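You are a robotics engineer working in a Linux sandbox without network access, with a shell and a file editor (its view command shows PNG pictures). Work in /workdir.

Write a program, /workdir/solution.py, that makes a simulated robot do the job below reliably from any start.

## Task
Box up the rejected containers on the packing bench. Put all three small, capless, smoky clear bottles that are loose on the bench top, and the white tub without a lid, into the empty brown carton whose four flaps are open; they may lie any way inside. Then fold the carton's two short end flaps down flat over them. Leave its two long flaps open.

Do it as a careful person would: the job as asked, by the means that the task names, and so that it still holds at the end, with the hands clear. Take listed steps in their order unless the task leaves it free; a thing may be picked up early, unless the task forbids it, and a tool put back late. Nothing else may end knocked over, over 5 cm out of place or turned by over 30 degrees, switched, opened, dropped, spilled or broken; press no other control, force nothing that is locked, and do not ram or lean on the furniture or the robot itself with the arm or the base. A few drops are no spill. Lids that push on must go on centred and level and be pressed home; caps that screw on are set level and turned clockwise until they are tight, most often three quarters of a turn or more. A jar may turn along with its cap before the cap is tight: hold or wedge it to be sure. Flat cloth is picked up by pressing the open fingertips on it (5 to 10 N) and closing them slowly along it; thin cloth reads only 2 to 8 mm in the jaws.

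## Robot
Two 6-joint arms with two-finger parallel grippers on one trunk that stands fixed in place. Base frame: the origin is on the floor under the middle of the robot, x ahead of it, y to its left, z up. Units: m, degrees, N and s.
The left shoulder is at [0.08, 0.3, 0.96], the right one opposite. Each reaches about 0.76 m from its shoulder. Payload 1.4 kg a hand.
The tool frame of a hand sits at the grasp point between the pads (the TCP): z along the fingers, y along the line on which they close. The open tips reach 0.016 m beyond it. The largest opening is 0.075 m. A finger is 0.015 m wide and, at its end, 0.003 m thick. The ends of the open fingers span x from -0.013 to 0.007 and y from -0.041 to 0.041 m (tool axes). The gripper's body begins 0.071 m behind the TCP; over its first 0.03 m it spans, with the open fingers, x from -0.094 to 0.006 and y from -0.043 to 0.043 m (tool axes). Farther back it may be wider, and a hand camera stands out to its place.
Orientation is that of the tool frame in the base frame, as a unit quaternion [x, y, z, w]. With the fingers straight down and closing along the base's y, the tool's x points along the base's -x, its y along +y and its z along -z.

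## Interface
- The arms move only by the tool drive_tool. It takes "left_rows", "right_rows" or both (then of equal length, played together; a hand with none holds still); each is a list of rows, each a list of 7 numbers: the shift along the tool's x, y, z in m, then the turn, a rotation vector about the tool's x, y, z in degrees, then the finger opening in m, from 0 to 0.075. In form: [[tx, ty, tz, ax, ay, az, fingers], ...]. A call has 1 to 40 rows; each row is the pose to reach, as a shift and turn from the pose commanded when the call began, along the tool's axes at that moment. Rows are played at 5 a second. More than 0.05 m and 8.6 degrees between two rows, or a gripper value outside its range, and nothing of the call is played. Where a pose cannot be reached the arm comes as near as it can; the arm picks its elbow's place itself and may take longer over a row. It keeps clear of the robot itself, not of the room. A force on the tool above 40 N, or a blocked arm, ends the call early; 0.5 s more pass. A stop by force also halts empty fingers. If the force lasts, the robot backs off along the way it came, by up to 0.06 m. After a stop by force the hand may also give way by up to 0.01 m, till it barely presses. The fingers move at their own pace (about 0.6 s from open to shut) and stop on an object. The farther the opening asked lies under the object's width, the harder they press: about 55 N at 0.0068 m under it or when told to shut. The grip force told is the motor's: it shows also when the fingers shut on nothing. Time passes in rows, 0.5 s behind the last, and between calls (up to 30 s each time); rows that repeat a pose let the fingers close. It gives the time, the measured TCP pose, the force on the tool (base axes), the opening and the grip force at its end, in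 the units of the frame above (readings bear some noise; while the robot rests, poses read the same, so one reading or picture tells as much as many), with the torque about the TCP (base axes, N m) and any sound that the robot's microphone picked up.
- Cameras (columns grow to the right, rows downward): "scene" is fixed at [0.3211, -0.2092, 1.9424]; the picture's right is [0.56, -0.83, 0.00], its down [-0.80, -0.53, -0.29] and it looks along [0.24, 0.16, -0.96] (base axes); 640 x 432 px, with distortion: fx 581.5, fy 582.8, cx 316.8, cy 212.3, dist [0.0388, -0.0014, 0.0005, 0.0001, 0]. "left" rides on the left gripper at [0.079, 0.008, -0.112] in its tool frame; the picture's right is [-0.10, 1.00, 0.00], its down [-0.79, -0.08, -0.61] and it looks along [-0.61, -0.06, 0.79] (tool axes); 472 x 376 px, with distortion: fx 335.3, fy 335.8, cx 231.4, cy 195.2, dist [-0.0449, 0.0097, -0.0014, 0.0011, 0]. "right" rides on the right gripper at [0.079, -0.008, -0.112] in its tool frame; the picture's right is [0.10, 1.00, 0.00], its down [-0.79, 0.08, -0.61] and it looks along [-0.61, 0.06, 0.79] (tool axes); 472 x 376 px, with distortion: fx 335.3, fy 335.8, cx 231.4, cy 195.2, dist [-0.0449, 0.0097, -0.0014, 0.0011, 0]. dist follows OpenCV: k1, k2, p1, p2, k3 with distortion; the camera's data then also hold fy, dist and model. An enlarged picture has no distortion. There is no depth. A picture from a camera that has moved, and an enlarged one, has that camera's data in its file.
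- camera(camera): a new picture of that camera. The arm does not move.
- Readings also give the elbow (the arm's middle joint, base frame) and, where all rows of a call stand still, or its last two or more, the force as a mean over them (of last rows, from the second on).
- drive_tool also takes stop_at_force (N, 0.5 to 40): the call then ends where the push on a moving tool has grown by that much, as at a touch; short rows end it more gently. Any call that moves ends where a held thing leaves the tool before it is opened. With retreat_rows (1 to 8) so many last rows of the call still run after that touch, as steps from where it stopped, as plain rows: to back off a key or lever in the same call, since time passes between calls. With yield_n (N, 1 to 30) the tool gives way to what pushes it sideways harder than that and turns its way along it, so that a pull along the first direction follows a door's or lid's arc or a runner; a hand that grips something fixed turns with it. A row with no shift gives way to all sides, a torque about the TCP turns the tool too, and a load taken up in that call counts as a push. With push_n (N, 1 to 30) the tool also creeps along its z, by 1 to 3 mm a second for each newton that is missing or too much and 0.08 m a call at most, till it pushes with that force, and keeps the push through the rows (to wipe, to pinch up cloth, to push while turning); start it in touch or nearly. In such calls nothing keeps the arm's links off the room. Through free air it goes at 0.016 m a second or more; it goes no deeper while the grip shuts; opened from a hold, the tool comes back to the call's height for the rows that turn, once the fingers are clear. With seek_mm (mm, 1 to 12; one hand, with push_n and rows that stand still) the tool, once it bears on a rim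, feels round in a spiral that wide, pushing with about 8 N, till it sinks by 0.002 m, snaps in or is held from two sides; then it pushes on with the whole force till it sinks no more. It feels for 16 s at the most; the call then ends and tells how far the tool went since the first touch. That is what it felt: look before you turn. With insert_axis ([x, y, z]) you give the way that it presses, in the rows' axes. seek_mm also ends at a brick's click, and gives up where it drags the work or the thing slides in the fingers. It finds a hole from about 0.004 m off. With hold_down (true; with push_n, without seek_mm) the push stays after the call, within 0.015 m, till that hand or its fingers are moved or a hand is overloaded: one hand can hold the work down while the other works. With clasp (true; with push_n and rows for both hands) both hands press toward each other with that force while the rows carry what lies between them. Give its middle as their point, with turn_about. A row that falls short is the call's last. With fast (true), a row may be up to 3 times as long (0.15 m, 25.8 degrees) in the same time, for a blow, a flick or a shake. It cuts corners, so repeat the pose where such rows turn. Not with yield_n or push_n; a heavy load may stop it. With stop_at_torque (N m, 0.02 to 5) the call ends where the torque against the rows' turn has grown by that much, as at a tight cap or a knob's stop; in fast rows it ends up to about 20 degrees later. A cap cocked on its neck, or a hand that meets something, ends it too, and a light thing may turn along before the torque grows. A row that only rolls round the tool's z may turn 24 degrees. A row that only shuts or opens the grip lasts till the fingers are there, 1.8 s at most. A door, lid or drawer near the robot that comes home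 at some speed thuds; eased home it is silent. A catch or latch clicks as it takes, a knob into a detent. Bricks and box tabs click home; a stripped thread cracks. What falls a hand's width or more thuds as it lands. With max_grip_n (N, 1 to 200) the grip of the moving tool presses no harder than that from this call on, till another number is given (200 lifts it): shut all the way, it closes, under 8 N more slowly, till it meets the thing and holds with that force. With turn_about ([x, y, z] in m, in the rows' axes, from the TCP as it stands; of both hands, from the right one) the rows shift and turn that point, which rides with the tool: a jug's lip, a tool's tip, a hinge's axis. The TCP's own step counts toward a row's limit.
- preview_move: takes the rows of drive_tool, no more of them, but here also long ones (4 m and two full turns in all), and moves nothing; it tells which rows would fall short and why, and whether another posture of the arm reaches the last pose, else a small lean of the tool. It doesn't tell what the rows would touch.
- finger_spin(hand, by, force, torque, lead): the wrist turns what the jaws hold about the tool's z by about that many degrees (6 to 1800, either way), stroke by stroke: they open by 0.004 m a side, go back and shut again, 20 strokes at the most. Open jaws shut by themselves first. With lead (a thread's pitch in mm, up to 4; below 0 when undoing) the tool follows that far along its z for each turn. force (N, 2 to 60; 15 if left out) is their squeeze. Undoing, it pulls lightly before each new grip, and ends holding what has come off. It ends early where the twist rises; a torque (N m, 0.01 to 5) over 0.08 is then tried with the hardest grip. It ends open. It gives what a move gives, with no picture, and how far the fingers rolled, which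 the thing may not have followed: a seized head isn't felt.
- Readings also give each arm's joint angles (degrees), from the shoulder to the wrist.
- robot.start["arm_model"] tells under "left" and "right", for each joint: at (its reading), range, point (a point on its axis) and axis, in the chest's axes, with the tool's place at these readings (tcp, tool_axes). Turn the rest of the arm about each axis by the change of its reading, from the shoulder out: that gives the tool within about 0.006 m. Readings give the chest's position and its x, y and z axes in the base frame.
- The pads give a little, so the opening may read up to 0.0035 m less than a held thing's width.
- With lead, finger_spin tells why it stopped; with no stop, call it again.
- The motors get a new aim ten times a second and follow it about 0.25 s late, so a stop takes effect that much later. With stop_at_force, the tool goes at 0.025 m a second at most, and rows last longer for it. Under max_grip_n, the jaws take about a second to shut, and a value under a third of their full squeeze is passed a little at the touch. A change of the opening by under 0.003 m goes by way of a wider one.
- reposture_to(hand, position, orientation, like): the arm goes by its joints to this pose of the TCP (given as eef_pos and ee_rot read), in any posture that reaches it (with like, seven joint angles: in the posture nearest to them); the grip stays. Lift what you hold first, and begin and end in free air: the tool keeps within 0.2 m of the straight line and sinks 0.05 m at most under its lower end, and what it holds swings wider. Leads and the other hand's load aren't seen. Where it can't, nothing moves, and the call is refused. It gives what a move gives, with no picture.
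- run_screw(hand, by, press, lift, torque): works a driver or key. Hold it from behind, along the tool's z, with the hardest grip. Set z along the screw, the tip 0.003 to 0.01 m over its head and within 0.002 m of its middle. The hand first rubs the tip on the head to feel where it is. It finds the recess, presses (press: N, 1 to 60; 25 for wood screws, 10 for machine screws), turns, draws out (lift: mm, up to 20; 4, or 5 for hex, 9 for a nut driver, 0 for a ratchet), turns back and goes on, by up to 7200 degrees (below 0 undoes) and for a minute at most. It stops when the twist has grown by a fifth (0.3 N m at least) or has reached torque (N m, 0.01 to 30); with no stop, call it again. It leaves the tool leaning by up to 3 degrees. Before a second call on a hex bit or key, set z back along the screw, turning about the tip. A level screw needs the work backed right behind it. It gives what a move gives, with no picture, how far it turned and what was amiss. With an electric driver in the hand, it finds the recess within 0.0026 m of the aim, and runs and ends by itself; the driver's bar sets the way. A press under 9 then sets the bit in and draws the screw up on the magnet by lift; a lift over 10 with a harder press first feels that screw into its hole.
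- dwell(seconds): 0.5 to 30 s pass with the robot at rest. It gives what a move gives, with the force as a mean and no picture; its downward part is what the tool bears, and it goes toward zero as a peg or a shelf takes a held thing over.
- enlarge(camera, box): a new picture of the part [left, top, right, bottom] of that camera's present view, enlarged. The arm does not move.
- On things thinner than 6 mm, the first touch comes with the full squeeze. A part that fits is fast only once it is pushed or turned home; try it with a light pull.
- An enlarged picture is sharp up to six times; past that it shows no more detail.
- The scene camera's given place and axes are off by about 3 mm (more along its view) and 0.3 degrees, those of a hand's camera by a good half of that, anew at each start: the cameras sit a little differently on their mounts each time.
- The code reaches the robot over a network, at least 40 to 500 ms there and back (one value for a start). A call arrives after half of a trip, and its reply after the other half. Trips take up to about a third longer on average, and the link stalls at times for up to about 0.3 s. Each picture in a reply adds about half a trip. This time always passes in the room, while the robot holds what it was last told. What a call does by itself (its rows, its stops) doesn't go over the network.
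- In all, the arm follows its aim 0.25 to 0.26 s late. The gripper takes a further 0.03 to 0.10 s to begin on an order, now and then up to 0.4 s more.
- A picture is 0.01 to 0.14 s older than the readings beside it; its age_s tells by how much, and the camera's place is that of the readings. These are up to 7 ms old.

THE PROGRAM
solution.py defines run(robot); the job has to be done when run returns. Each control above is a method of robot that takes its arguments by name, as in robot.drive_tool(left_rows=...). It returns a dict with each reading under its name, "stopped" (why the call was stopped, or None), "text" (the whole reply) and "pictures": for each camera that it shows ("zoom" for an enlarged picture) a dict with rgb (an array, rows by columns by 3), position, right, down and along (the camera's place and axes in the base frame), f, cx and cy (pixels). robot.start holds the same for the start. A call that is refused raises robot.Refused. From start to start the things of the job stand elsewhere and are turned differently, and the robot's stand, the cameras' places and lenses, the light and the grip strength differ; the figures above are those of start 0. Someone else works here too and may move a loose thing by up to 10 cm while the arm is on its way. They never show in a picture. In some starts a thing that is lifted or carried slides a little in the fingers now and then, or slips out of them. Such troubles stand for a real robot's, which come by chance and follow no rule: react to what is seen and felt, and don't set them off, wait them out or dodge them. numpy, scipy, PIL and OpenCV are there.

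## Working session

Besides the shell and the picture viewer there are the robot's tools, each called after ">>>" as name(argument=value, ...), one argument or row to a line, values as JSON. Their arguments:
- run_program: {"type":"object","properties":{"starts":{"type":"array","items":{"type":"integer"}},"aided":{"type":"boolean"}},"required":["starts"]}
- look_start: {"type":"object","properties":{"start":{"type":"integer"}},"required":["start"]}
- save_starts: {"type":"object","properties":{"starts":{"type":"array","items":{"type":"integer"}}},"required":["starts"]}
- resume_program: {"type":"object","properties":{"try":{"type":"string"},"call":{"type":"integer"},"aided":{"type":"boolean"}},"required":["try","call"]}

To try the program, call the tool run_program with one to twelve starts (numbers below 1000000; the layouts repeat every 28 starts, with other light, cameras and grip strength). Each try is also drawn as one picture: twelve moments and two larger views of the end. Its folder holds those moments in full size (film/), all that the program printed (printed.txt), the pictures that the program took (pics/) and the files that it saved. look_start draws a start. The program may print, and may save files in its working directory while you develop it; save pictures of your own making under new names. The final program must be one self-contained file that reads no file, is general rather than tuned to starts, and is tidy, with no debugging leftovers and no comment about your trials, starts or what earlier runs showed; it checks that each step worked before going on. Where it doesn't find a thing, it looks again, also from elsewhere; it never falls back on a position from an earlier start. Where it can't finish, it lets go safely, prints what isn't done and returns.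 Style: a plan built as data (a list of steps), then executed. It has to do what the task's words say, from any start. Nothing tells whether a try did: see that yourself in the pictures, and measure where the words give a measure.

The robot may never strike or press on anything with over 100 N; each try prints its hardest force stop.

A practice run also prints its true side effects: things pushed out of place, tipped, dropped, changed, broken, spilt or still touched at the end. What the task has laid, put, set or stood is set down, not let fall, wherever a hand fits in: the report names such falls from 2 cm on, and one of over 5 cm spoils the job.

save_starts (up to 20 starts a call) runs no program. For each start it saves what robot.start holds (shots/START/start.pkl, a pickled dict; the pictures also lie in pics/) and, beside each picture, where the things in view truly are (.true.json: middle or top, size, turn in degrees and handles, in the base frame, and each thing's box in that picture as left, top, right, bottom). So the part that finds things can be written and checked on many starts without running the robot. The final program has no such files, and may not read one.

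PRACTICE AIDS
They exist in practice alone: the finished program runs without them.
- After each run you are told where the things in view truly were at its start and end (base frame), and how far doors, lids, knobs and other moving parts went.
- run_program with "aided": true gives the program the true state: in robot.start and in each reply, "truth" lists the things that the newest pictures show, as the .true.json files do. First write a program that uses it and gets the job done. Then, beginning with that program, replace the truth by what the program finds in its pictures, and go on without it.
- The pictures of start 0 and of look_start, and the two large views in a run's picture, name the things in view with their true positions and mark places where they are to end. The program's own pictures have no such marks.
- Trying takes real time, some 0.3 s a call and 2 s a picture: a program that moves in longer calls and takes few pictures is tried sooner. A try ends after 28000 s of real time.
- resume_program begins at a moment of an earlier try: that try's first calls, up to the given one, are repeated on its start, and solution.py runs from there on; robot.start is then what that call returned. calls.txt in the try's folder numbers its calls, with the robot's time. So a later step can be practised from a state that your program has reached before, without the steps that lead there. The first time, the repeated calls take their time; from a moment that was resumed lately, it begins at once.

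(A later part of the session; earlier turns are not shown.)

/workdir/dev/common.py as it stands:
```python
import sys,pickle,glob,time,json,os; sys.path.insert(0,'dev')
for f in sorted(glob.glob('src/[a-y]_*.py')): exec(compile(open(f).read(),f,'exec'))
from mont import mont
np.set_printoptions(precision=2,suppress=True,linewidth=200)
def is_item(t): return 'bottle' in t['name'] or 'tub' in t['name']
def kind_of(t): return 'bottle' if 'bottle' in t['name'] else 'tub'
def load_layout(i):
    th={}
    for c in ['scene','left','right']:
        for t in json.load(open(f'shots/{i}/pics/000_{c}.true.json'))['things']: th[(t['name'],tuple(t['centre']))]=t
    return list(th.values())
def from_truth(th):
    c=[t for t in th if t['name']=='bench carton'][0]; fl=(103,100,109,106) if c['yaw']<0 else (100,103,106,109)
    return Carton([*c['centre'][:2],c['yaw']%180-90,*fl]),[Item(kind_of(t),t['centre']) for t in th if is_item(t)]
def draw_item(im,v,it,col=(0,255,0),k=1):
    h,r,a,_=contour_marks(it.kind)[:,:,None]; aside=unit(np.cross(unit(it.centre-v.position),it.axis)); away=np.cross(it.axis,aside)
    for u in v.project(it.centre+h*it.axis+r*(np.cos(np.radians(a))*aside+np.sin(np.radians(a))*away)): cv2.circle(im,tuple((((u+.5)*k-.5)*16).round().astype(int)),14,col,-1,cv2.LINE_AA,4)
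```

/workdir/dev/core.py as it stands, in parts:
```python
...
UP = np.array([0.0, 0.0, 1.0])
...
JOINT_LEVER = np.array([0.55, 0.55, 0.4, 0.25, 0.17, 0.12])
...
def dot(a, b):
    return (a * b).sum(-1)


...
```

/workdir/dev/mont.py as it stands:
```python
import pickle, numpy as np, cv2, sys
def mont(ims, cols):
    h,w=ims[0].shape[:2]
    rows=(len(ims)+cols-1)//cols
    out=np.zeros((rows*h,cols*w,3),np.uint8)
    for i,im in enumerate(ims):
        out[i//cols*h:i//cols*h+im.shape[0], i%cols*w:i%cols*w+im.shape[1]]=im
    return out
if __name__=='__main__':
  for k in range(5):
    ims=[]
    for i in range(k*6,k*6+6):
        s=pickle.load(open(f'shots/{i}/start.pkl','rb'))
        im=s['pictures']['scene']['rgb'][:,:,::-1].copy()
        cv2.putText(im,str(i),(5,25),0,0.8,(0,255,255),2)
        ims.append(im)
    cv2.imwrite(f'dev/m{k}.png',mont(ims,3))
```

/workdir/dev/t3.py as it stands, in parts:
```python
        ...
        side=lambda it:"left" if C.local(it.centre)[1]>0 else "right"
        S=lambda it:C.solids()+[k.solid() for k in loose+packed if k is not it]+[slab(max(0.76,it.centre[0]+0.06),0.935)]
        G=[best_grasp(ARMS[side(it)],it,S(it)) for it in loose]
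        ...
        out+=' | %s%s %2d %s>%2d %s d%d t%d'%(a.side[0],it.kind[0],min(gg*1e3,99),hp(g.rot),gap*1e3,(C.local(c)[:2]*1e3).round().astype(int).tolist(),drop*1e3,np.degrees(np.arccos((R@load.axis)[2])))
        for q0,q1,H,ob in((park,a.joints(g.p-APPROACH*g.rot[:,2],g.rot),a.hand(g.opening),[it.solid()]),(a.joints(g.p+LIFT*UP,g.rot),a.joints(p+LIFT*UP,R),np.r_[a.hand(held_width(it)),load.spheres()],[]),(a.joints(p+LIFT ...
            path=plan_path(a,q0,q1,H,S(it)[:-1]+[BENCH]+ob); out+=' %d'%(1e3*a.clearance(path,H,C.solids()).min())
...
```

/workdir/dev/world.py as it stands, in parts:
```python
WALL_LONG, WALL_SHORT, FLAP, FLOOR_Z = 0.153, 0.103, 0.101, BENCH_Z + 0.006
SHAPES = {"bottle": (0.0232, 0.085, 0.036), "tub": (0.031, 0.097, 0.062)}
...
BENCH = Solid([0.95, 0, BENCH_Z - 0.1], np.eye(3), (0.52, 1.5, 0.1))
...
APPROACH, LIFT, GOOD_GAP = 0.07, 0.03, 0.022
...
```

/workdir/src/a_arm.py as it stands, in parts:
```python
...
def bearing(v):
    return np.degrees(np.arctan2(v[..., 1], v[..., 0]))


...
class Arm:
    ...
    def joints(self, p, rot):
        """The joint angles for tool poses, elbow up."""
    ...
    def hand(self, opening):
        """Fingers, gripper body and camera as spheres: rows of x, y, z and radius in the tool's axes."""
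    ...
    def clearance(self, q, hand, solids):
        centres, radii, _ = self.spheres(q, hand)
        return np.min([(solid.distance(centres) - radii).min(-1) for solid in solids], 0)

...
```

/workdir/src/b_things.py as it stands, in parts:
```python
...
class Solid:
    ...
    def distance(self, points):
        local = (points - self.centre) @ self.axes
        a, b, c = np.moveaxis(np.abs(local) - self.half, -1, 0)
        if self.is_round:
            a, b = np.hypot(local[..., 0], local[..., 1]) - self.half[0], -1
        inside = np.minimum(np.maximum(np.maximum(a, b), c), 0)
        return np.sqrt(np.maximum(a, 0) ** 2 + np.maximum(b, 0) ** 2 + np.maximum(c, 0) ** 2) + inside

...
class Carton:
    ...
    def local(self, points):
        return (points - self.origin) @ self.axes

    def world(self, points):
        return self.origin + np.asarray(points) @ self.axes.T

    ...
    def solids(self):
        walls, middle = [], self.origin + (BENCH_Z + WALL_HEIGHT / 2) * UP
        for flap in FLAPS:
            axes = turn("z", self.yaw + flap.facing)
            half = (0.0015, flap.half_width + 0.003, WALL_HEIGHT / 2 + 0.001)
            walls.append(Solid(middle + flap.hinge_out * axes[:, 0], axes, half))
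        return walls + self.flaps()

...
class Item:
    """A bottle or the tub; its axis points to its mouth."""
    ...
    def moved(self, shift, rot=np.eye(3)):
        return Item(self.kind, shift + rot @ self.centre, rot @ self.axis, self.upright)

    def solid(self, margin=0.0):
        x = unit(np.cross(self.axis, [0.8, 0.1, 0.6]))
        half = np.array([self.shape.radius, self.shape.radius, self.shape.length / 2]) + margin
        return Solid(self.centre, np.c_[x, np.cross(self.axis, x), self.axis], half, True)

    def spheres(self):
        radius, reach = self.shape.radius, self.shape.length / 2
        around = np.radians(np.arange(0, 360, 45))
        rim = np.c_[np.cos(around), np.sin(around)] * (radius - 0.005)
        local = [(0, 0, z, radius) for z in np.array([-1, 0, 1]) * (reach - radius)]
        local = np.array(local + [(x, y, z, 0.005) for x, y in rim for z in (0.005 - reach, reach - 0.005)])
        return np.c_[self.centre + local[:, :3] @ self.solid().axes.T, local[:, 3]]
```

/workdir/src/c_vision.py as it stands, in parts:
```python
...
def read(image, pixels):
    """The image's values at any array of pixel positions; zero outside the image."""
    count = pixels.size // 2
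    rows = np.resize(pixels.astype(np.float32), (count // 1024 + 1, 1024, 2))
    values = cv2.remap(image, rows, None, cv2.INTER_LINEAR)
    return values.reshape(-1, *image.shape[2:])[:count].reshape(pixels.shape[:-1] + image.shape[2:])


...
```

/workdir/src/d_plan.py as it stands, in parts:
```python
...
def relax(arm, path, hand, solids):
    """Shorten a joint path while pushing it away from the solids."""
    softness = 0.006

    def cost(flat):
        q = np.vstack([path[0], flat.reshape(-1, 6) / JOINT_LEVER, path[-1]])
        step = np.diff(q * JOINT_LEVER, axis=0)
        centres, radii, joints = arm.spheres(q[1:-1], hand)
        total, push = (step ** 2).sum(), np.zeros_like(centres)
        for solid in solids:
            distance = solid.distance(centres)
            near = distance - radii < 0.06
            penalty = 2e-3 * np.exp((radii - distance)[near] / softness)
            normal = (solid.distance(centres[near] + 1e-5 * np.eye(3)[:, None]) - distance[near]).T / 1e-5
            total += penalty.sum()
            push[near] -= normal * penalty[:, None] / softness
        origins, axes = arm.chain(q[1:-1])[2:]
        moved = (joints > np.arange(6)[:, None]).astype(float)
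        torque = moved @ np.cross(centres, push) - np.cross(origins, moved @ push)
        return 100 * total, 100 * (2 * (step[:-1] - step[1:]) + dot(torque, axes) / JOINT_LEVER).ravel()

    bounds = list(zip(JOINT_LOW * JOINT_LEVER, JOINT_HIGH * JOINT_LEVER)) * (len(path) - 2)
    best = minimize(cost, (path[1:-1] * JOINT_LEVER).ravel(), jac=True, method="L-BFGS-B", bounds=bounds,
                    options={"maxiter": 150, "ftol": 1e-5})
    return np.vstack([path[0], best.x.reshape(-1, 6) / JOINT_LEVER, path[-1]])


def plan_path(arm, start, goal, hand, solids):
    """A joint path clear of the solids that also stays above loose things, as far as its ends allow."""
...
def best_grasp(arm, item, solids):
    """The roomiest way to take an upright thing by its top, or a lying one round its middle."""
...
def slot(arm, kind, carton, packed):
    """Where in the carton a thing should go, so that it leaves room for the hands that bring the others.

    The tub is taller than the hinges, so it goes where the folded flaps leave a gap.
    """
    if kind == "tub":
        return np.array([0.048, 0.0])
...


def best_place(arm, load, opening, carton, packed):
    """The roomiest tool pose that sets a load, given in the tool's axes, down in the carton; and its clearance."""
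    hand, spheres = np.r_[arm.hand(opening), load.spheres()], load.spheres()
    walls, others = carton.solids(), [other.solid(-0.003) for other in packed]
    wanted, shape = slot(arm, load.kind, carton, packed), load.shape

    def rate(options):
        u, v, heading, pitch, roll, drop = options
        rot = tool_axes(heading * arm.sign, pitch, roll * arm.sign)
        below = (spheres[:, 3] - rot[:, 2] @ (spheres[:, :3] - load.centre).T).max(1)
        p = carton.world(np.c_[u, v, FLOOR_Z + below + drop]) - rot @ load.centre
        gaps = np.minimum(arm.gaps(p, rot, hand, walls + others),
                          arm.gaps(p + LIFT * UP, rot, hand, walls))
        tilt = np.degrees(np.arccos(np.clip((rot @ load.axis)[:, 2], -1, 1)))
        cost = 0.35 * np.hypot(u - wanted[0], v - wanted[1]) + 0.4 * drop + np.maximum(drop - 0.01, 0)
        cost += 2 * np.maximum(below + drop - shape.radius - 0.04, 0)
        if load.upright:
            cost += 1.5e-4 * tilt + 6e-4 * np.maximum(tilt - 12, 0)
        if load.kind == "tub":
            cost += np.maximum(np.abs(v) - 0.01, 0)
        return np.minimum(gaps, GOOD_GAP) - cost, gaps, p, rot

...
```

```bash
cd /workdir; python3 - <<'EOF'
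s=open('src/d_plan.py').read()
s=s.replace('''    far_end_taken = any(item.kind == kind and carton.local(item.centre)[1] * arm.sign < -0.04 for item in packed)
    return np.array([-0.024, -0.018 * arm.sign] if far_end_taken else [-0.014, -0.075 * arm.sign])
''','''    middle = -0.2 * carton.origin[1]
    beyond = [(middle - carton.local(item.centre)[1]) * arm.sign for item in packed if item.kind == kind]
    if max(beyond, default=0) > 0.03:
        return np.array([-0.024, middle - 0.015 * arm.sign])
    return np.array([-0.014, middle - 0.075 * arm.sign])
''')
s=s.replace("other.solid(-0.003)","other.solid(-0.005)")
s=s.replace("cost = 0.35 * np.hypot(u - wanted[0], v - wanted[1]) + 0.4 * drop + np.maximum(drop - 0.01, 0)","cost = np.hypot(0.25 * (u - wanted[0]), 0.4 * (v - wanted[1])) + 0.3 * drop + np.maximum(drop - 0.008, 0)")
open('src/d_plan.py','w').write(s)
EOF
export OMP_NUM_THREADS=1; python3 dev/t3.py $(seq 0 13) > dev/a.txt & python3 dev/t3.py $(seq 14 27) > dev/b.txt; wait; cat dev/a.txt dev/b.txt | sed -E 's/ [-0-9]+\/[0-9]+>/>/g; s/ (t[0-9]+) [-0-9]+/ \1/g'
```

```text
0  | lt 99>22 [41,0] d0 t3 25 24 | rb 87>23 [-14,92] d0 t4 36 28 | lb 23>16 [-20,-60] d8 t4 21 21 | rb 24>12 [-27,30] d3 t6 12 12 F50 F51 7s
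1  | lb 39>22 [-14,-82] d0 t0 23 23 | rb 64>20 [-13,67] d0 t9 26 26 | rb 36>11 [-23,8] d0 t11 18 18 | lt 63>19 [46,-1] d0 t7 20 22 F48 F48 5s
2  | rb 24>25 [-13,85] d0 t0 30 26 | lt 48>21 [39,4] d0 t2 22 22 | lb 37>16 [-14,-66] d3 t5 22 22 | rb 99>13 [-33,26] d0 t5 21 22 F32 F51 6s
3  | rb 99>23 [-14,59] d0 t2 29 23 | lb 81>21 [-13,-92] d1 t11 30 27 | lt 61>22 [41,-2] d0 t4 23 23 | rb 22> 8 [-26,3] d0 t12 12 12 F57 F51 6s
4  | lb 60>21 [-11,-67] d7 t3 24 24 | rb 99>18 [-11,77] d0 t1 19 19 | lt 79>22 [41,1] d0 t4 25 25 | rb 23>12 [-27,19] d0 t5 12 12 F33 F34 4s
5  | rb 89>22 [-14,75] d0 t1 34 25 | lb 99>18 [-14,-75] d0 t5 21 21 | rb 30>15 [-20,16] d0 t7 18 19 | lt 38>18 [47,-1] d0 t7 20 22 F53 F53 6s
6  | lt 56>21 [43,0] d0 t7 22 23 | lb 39>21 [-13,-76] d2 t9 38 25 | rb 71>19 [-10,75] d0 t8 22 22 | rb 11>13 [-26,15] d1 t10 15 15 F53 F53 6s
7  | lb 73>31 [-14,-83] d0 t0 35 26 | lt 56>21 [41,0] d0 t2 23 23 | rb 63>19 [-12,69] d0 t11 27 26 | rb 26>11 [-26,11] d0 t11 18 18 F50 F52 6s
8  | rb 29>31 [-14,85] d0 t0 35 26 | lt 99>20 [38,3] d0 t3 22 22 | lb 22>17 [-14,-66] d0 t10 20 20 | rb 13>10 [-29,24] d0 t9 15 16 F51 F50 6s
9  | lt 99>22 [41,-1] d0 t3 24 24 | rb 47>22 [-15,72] d4 t11 37 25 | lb 23>19 [-20,-85] d3 t8 20 20 | rb 99>13 [-27,12] d0 t12 20 20 F49 F50 6s
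10  | rb 99>25 [-14,81] d0 t0 36 26 | lt 84>22 [36,3] d0 t2 26 25 | lb 38>22 [-16,-69] d5 t10 29 26 | rb 41>16 [-35,19] d7 t11 24 24 F49 F64 5s
11  | lt 58>21 [43,0] d0 t7 22 23 | rb 69>22 [-14,75] d3 t9 39 25 | lb 22>18 [-13,-76] d0 t7 19 19 | rb 55>14 [-25,15] d1 t10 19 19 F53 F53 7s
12  | lb 28>21 [-12,-70] d0 t3 30 24 | lt 99>22 [40,-1] d0 t2 27 25 | rb 78>20 [-16,79] d0 t8 25 25 | rb 22>13 [-30,22] d1 t6 21 21 F48 F29 6s
13  | rb 66>12 [-17,67] d7 t7 29 24 | lb 38>11 [-22,-60] d1 t0 18 18 | rb 38>10 [-23,15] d0 t1 10 10 | lt 22>17 [44,2] d5 t1 23 23 F30 F30 5s
14  | lt 99>21 [42,0] d0 t4 23 23 | rb 53>22 [-14,80] d0 t8 37 27 | lb 23>19 [-16,-73] d4 t11 22 22 | rb 69>13 [-26,20] d0 t7 20 21 F49 F61 7s
15  | rb 82>22 [-12,69] d0 t1 24 24 | lt 20>22 [41,-1] d0 t3 24 24 | lb 25>21 [-14,-80] d1 t9 27 27 | rb 99>11 [-28,15] d0 t6 16 16 F48 F29 6s
16  | lt 69>22 [39,-1] d0 t0 25 24 | lb 99>14 [-15,-49] d5 t12 27 21 | rb 27>18 [-15,101] d0 t10 24 20 | rb 99>19 [-28,39] d7 t11 32 28 F49 F50 6s
17  | lb 38>24 [-14,-75] d0 t0 33 25 | rb 23>19 [-11,76] d0 t4 19 19 | lt 23>22 [37,3] d0 t6 26 26 | rb 15>11 [-33,16] d0 t11 14 14 F53 F53 5s
18  | rb 43>25 [-14,75] d0 t4 33 25 | lt 46>22 [40,1] d0 t2 23 23 | lb 24>20 [-15,-76] d5 t10 25 25 | rb 99>12 [-29,16] d0 t9 18 18 F48 F49 4s
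19  | rb 36>12 [-17,67] d7 t7 29 24 | lt 99>23 [42,-1] d4 t7 23 25 | lb 23> 9 [-11,-66] d7 t1 18 18 | rb 55> 9 [-26,16] d0 t1 10 10 F30 F30 5s
20  | rb 35>28 [-14,81] d0 t1 37 26 | lt 28>22 [40,4] d0 t2 23 23 | lb 26>19 [-14,-70] d4 t12 23 23 | rb 58>14 [-29,23] d3 t11 20 20 F50 F49 6s
21  | lt 99>22 [41,-1] d0 t3 24 24 | rb 68>21 [-13,66] d3 t12 39 24 | lb 22>19 [-16,-85] d0 t10 21 21 | rb 23>10 [-24,8] d1 t12 16 16 F49 F50 6s
22  | rb 35>22 [-14,75] d0 t1 34 25 | lb 34>18 [-14,-75] d0 t5 21 21 | lt 99>22 [40,1] d1 t1 25 25 | rb 99>13 [-30,17] d0 t8 18 18 F53 F53 6s
23  | lb 29>12 [-22,-69] d8 t6 17 17 | lt 47>21 [43,1] d3 t6 23 23 | rb 61> 9 [-14,76] d7 t6 15 15 | rb 15>12 [-25,18] d5 t7 13 13 F30 F30 5s
24  | rb 99>11 [-23,54] d6 t4 23 21 | lt 34>22 [42,0] d0 t7 24 26 | lb 38>13 [-15,-82] d1 t7 15 15 | rb 41> 5 [-23,7] d2 t1the right arm has no clear way 5s
25  | rb 86>22 [-14,75] d0 t1 34 25 | lt 20>21 [36,2] d0 t4 22 22 | lb 38>19 [-12,-73] d0 t11 27 27 | rb 98>10 [-29,16] d0 t5 13 13 F53 F53 5s
26  | lt 34>22 [41,0] d0 t3 22 22 | lb 33>18 [-14,-72] d5 t9 33 25 | rb 73>18 [-10,75] d3 t7 20 20 | rb 41>11 [-25,18] d0 t5 15 15 F34 F30 5s
27  | rb 46>25 [-13,85] d0 t0 35 26 | lt 59>21 [39,4] d0 t2 22 22 | lb 22>18 [-7,-70] d4 t9 23 23 | rb 19>11 [-29,27] d0 t8 17 18 F32 F51 6s
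```

```bash
cd /workdir; cat > dev/t8.py <<'EOF'
exec(open('dev/common.py').read())
def hp(R):
    z=R[:,2]; return '%d/%d'%(round(float(bearing(z))),round(np.degrees(np.arccos(-z[2]))))
C,loose=from_truth(load_layout(24)); print(C.state); a=Arm('right')
it=[i for i in loose if i.kind=='bottle' and i.centre[1]<0][0]; g=best_grasp(a,it,C.solids()); load=it.moved(-g.p@g.rot,g.rot.T); print(hp(g.rot))
W=lambda u,v,k='bottle':Item(k,C.world([u,v,FLOOR_Z+SHAPES[k].length/2]))
for packed in([],[W(-.023,.054)],[W(-.023,.054),W(.042,0,'tub')],[W(-.023,.054),W(.042,0,'tub'),W(-.015,-.082)]):
    p,R,gap=best_place(a,load,0.051,C,packed); q=a.joints(p,R); H=np.r_[a.hand(0.051),load.spheres()]; c,r,_=a.spheres(q,H)
    print(hp(R),np.degrees(q).round(),C.local(p+R@load.centre)*1e3,[(round(1e3*(s.distance(c)-r).min()),int((s.distance(c)-r).argmin())) for s in C.solids()+[k.solid() for k in packed]],len(a.hand(0)),len(H))
    q1=a.joints(p+LIFT*UP,R)
    S=C.solids()+[k.solid(-0.005) for k in packed]+[BENCH]; print(a.clearance(q1,H,S))
    try: path=plan_path(a,a.joints(g.p+LIFT*UP,g.rot),q1,H,S); print(a.clearance(path,H,S).min())
    except Setback as e: print(e)
EOF
python3 dev/t8.py
```

```text
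[  0.64   0.04  -8.   100.   103.   106.   109.  ]
0/58
63/62 [ 29.  67.  22.  33.  30. -19.] [-22.66  53.63 876.57] [(73, 84), (45, 70), (17, 34), (93, 11), (75, 24), (48, 93), (12, 91), (93, 12)] 71 90
0.02196173734702154
0.02196173734702154
44/58 [26. 65. 25. 33. 15. -7.] [ 17.84   0.65 872.76] [(120, 24), (16, 70), (16, 70), (50, 1), (121, 24), (23, 70), (16, 93), (52, 3), (15, 24)] 71 90
0.016073793002616278
0.016073793002616278
52/55 [ 29.  58.  37.  33.  19. -23.] [-20.45   4.55 871.77] [(116, 24), (6, 70), (6, 70), (92, 1), (117, 39), (9, 70), (8, 40), (94, 3), (1, 85), (3, 1)] 71 90
0.008519805989823125
-0.0011783536952842287
52/55 [ 29.  58.  37.  33.  19. -23.] [-20.45   4.55 871.77] [(116, 24), (6, 70), (6, 70), (92, 1), (117, 39), (9, 70), (8, 40), (94, 3), (1, 85), (3, 1), (27, 11)] 71 90
0.008519805989823125
-0.0011808524698868157
```

```bash
cd /workdir; cat >> dev/t8.py <<'EOF'
q0=a.joints(g.p+LIFT*UP,g.rot)
lifted=q1-np.radians(np.arange(0,30,2))[:,None]*np.eye(6)[1]; print((a.clearance(lifted,H,S)*1e3).round())
c,r,_=a.spheres(path,H); G=np.array([(s.distance(c)-r) for s in S]); k=G.min((0,2)).argmin(); print(k,np.unravel_index(G[:,k].argmin(),G[:,k].shape),(G.min((0,2))[::5]*1e3).round())
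print(np.degrees(path[::20]).round())
EOF
python3 dev/t8.py | tail -14
```

```text
0.008519805989823125
-0.0011808524698868157
[  9.   9.   7.  16.  24.  27.  33.  41.  52.  65.  79.  94. 109. 124. 140.]
188 (np.int64(8), np.int64(86)) [29. 47. 62. 68. 64. 59. 55. 51. 50. 51. 55. 57. 54. 48. 44. 42. 43. 43. 45. 48. 50. 52. 50. 47. 43. 40. 38. 37. 36. 35. 35. 36. 38. 40. 41. 35. 19.  3.  1.  5.]
[[  2.  49.  50.  23.  -2.   1.]
 [  4.  48.  45.  21.  -2.  -3.]
 [  7.  47.  40.  20.  -1.  -9.]
 [ 10.  46.  36.  19.   0. -14.]
 [ 13.  46.  32.  19.   3. -18.]
 [ 17.  46.  29.  20.   7. -19.]
 [ 21.  47.  27.  23.  11. -20.]
 [ 24.  49.  25.  26.  15. -20.]
 [ 27.  51.  26.  30.  19. -20.]
 [ 29.  54.  27.  36.  21. -22.]]
```

```bash
cd /workdir; python3 - <<'EOF'
s=open('src/d_plan.py').read()
s=s.replace('''    softness = 0.006

''','''
    def penalty(gap):
        return 2e-3 * np.exp(-gap / 0.006) + 0.03 * np.logaddexp(0, -gap / 0.002)

''')
s=s.replace('''            distance = solid.distance(centres)
            near = distance - radii < 0.06
            penalty = 2e-3 * np.exp((radii - distance)[near] / softness)
            normal = (solid.distance(centres[near] + 1e-5 * np.eye(3)[:, None]) - distance[near]).T / 1e-5
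            total += penalty.sum()
            push[near] -= normal * penalty[:, None] / softness
''','''            near = np.nonzero(solid.distance(centres) - radii < 0.06)
            values = penalty(solid.distance(centres[near] + 1e-6 * np.eye(4, 3)[:, None]) - radii[near[1]])
            total += values[3].sum()
            push[near] += (values[:3] - values[3]).T / 1e-6
''')
open('src/d_plan.py','w').write(s)
EOF
export OMP_NUM_THREADS=1; python3 dev/t8.py | tail -14 | head -4; sed -i 's/\[k.solid() for k in loose+packed if k is not it\]/[k.solid(-0.005*(k in packed)) for k in loose+packed if k is not it]/; s/\[Item(it.kind,c).solid()\]/[Item(it.kind,c).solid(-0.005)]/' dev/t3.py;  python3 dev/t3.py 0 8 13 17 19 > dev/a.txt & python3 dev/t3.py 23 24 25 27 > dev/b.txt; wait; cat dev/a.txt dev/b.txt | sed -E 's/ [-0-9]+\/[0-9]+>/>/g; s/ (t[0-9]+) [-0-9]+/ \1/g'
```

```text
0.008519805989823125
-0.0011386246197522152
[  9.   9.   7.  16.  24.  27.  33.  41.  52.  65.  79.  94. 109. 124. 140.]
188 (np.int64(8), np.int64(86)) [29. 47. 62. 68. 63. 59. 55. 51. 50. 51. 55. 57. 54. 48. 44. 42. 43. 43. 45. 48. 50. 52. 51. 47. 43. 41. 38. 37. 36. 35. 35. 36. 38. 40. 41. 35. 19.  3.  1.  5.]
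0  | lt 99>22 [41,0] d0 t3 25 24 | rb 87>23 [-14,92] d0 t4 35 27 | lb 23>16 [-20,-60] d8 t4 21 21 | rb 24>12 [-27,30] d3 t6 12 12 F50 F51 4s
8  | rb 29>31 [-14,85] d0 t0 35 26 | lt 99>20 [38,3] d0 t3 22 22 | lb 22>17 [-14,-66] d0 t10 20 20 | rb 13>10 [-29,24] d0 t9 15 16 F51 F50 4s
13  | rb 66>12 [-17,67] d7 t7 29 24 | lb 38>11 [-22,-60] d1 t0 18 18 | rb 38>10 [-23,15] d0 t1 10 10 | lt 22>17 [44,2] d5 t1 23 23 F30 F30 4s
17  | lb 38>24 [-14,-75] d0 t0 33 25 | rb 23>19 [-11,76] d0 t4 19 19 | lt 23>22 [37,3] d0 t6 26 26 | rb 15>11 [-33,16] d0 t11 14 14 F53 F53 4s
19  | rb 36>12 [-17,67] d7 t7 29 24 | lt 99>23 [42,-1] d4 t7 23 26 | lb 23> 9 [-11,-66] d7 t1 18 18 | rb 55> 9 [-26,16] d0 t1 10 10 F30 F30 5s
23  | lb 29>12 [-22,-69] d8 t6 17 17 | lt 47>21 [43,1] d3 t6 23 23 | rb 61> 9 [-14,76] d7 t6 15 15 | rb 15>12 [-25,18] d5 t7 13 13 F30 F30 4s
24  | rb 99>11 [-23,54] d6 t4 23 21 | lt 34>22 [42,0] d0 t7 24 26 | lb 38>13 [-15,-82] d1 t7 15 15 | rb 41> 5 [-23,7] d2 t1the right arm has no clear way 4s
25  | rb 86>22 [-14,75] d0 t1 33 25 | lt 20>21 [36,2] d0 t4 22 22 | lb 38>19 [-12,-73] d0 t11 27 27 | rb 98>10 [-29,16] d0 t5 13 13 F53 F53 4s
27  | rb 46>25 [-13,85] d0 t0 35 26 | lt 59>21 [39,4] d0 t2 22 22 | lb 22>18 [-7,-70] d4 t9 23 23 | rb 19>11 [-29,27] d0 t8 18 18 F32 F51 4s
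```

```bash
cd /workdir; python3 - <<'EOF'
s=open('src/d_plan.py').read()
s=s.replace('''    """Shorten a joint path while pushing it away from the solids."""
''','''    """Shorten an evenly sampled joint path while pushing it away from the solids."""
    spacing = np.linalg.norm((path[1] - path[0]) * JOINT_LEVER)
''')
s=s.replace('''        total, push = (step ** 2).sum(), np.zeros_like(centres)
''','''        tension = step * (dot(step, step)[:, None] / spacing ** 2) ** 2
        total, push = (tension * step).sum() / 3, np.zeros_like(centres)
''')
s=s.replace("2 * (step[:-1] - step[1:])","2 * (tension[:-1] - tension[1:])")
open('src/d_plan.py','w').write(s)
EOF
export OMP_NUM_THREADS=1; python3 dev/t8.py | tail -14 | head -4; python3 dev/t3.py 0 8 13 17 19 > dev/a.txt & python3 dev/t3.py 23 24 25 27 > dev/b.txt; wait; cat dev/a.txt dev/b.txt | sed -E 's/ [-0-9]+\/[0-9]+>/>/g; s/ (t[0-9]+) [-0-9]+/ \1/g'
```

```text
0.008519805989823125
0.008519805989823125
[  9.   9.   7.  16.  24.  27.  33.  41.  52.  65.  79.  94. 109. 124. 140.]
199 (np.int64(8), np.int64(72)) [29. 50. 65. 62. 58. 57. 58. 59. 61. 63. 62. 59. 55. 54. 55. 54. 55. 58. 62. 65. 63. 57. 53. 49. 46. 43. 41. 42. 41. 41. 41. 40. 39. 37. 34. 27. 14. 14. 11. 10.]
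0  | lt 99>22 [41,0] d0 t3 25 25 | rb 87>23 [-14,92] d0 t4 36 33 | lb 23>16 [-20,-60] d8 t4 21 21 | rb 24>12 [-27,30] d3 t6 12 12 F50 F51 6s
8  | rb 29>31 [-14,85] d0 t0 43 34 | lt 99>20 [38,3] d0 t3 22 22 | lb 22>17 [-14,-66] d0 t10 20 20 | rb 13>10 [-29,24] d0 t9 15 16 F51 F50 6s
13  | rb 66>12 [-17,67] d7 t7 29 25 | lb 38>11 [-22,-60] d1 t0 18 18 | rb 38>10 [-23,15] d0 t1 10 10 | lt 22>17 [44,2] d5 t1 23 23 F30 F30 5s
17  | lb 38>24 [-14,-75] d0 t0 33 32 | rb 23>19 [-11,76] d0 t4 19 19 | lt 23>22 [37,3] d0 t6 26 26 | rb 15>11 [-33,16] d0 t11 14 14 F53 F53 6s
19  | rb 36>12 [-17,67] d7 t7 29 25 | lt 99>23 [42,-1] d4 t7 23 26 | lb 23> 9 [-11,-66] d7 t1 18 18 | rb 55> 9 [-26,16] d0 t1 10 10 F30 F30 5s
23  | lb 29>12 [-22,-69] d8 t6 17 17 | lt 47>21 [43,1] d3 t6 23 23 | rb 61> 9 [-14,76] d7 t6 15 15 | rb 15>12 [-25,18] d5 t7 13 13 F30 F30 5s
24  | rb 99>11 [-23,54] d6 t4 23 21 | lt 34>22 [42,0] d0 t7 24 26 | lb 38>13 [-15,-82] d1 t7 15 15 | rb 41> 5 [-23,7] d2 t1 5 5 F21 F28 5s
25  | rb 86>22 [-14,75] d0 t1 34 32 | lt 20>21 [36,2] d0 t4 22 22 | lb 38>19 [-12,-73] d0 t11 27 27 | rb 98>10 [-29,16] d0 t5 13 13 F53 F53 6s
27  | rb 46>25 [-13,85] d0 t0 35 34 | lt 59>21 [39,4] d0 t2 22 22 | lb 22>18 [-7,-70] d4 t9 23 23 | rb 19>11 [-29,27] d0 t8 18 18 F32 F51 6s
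```

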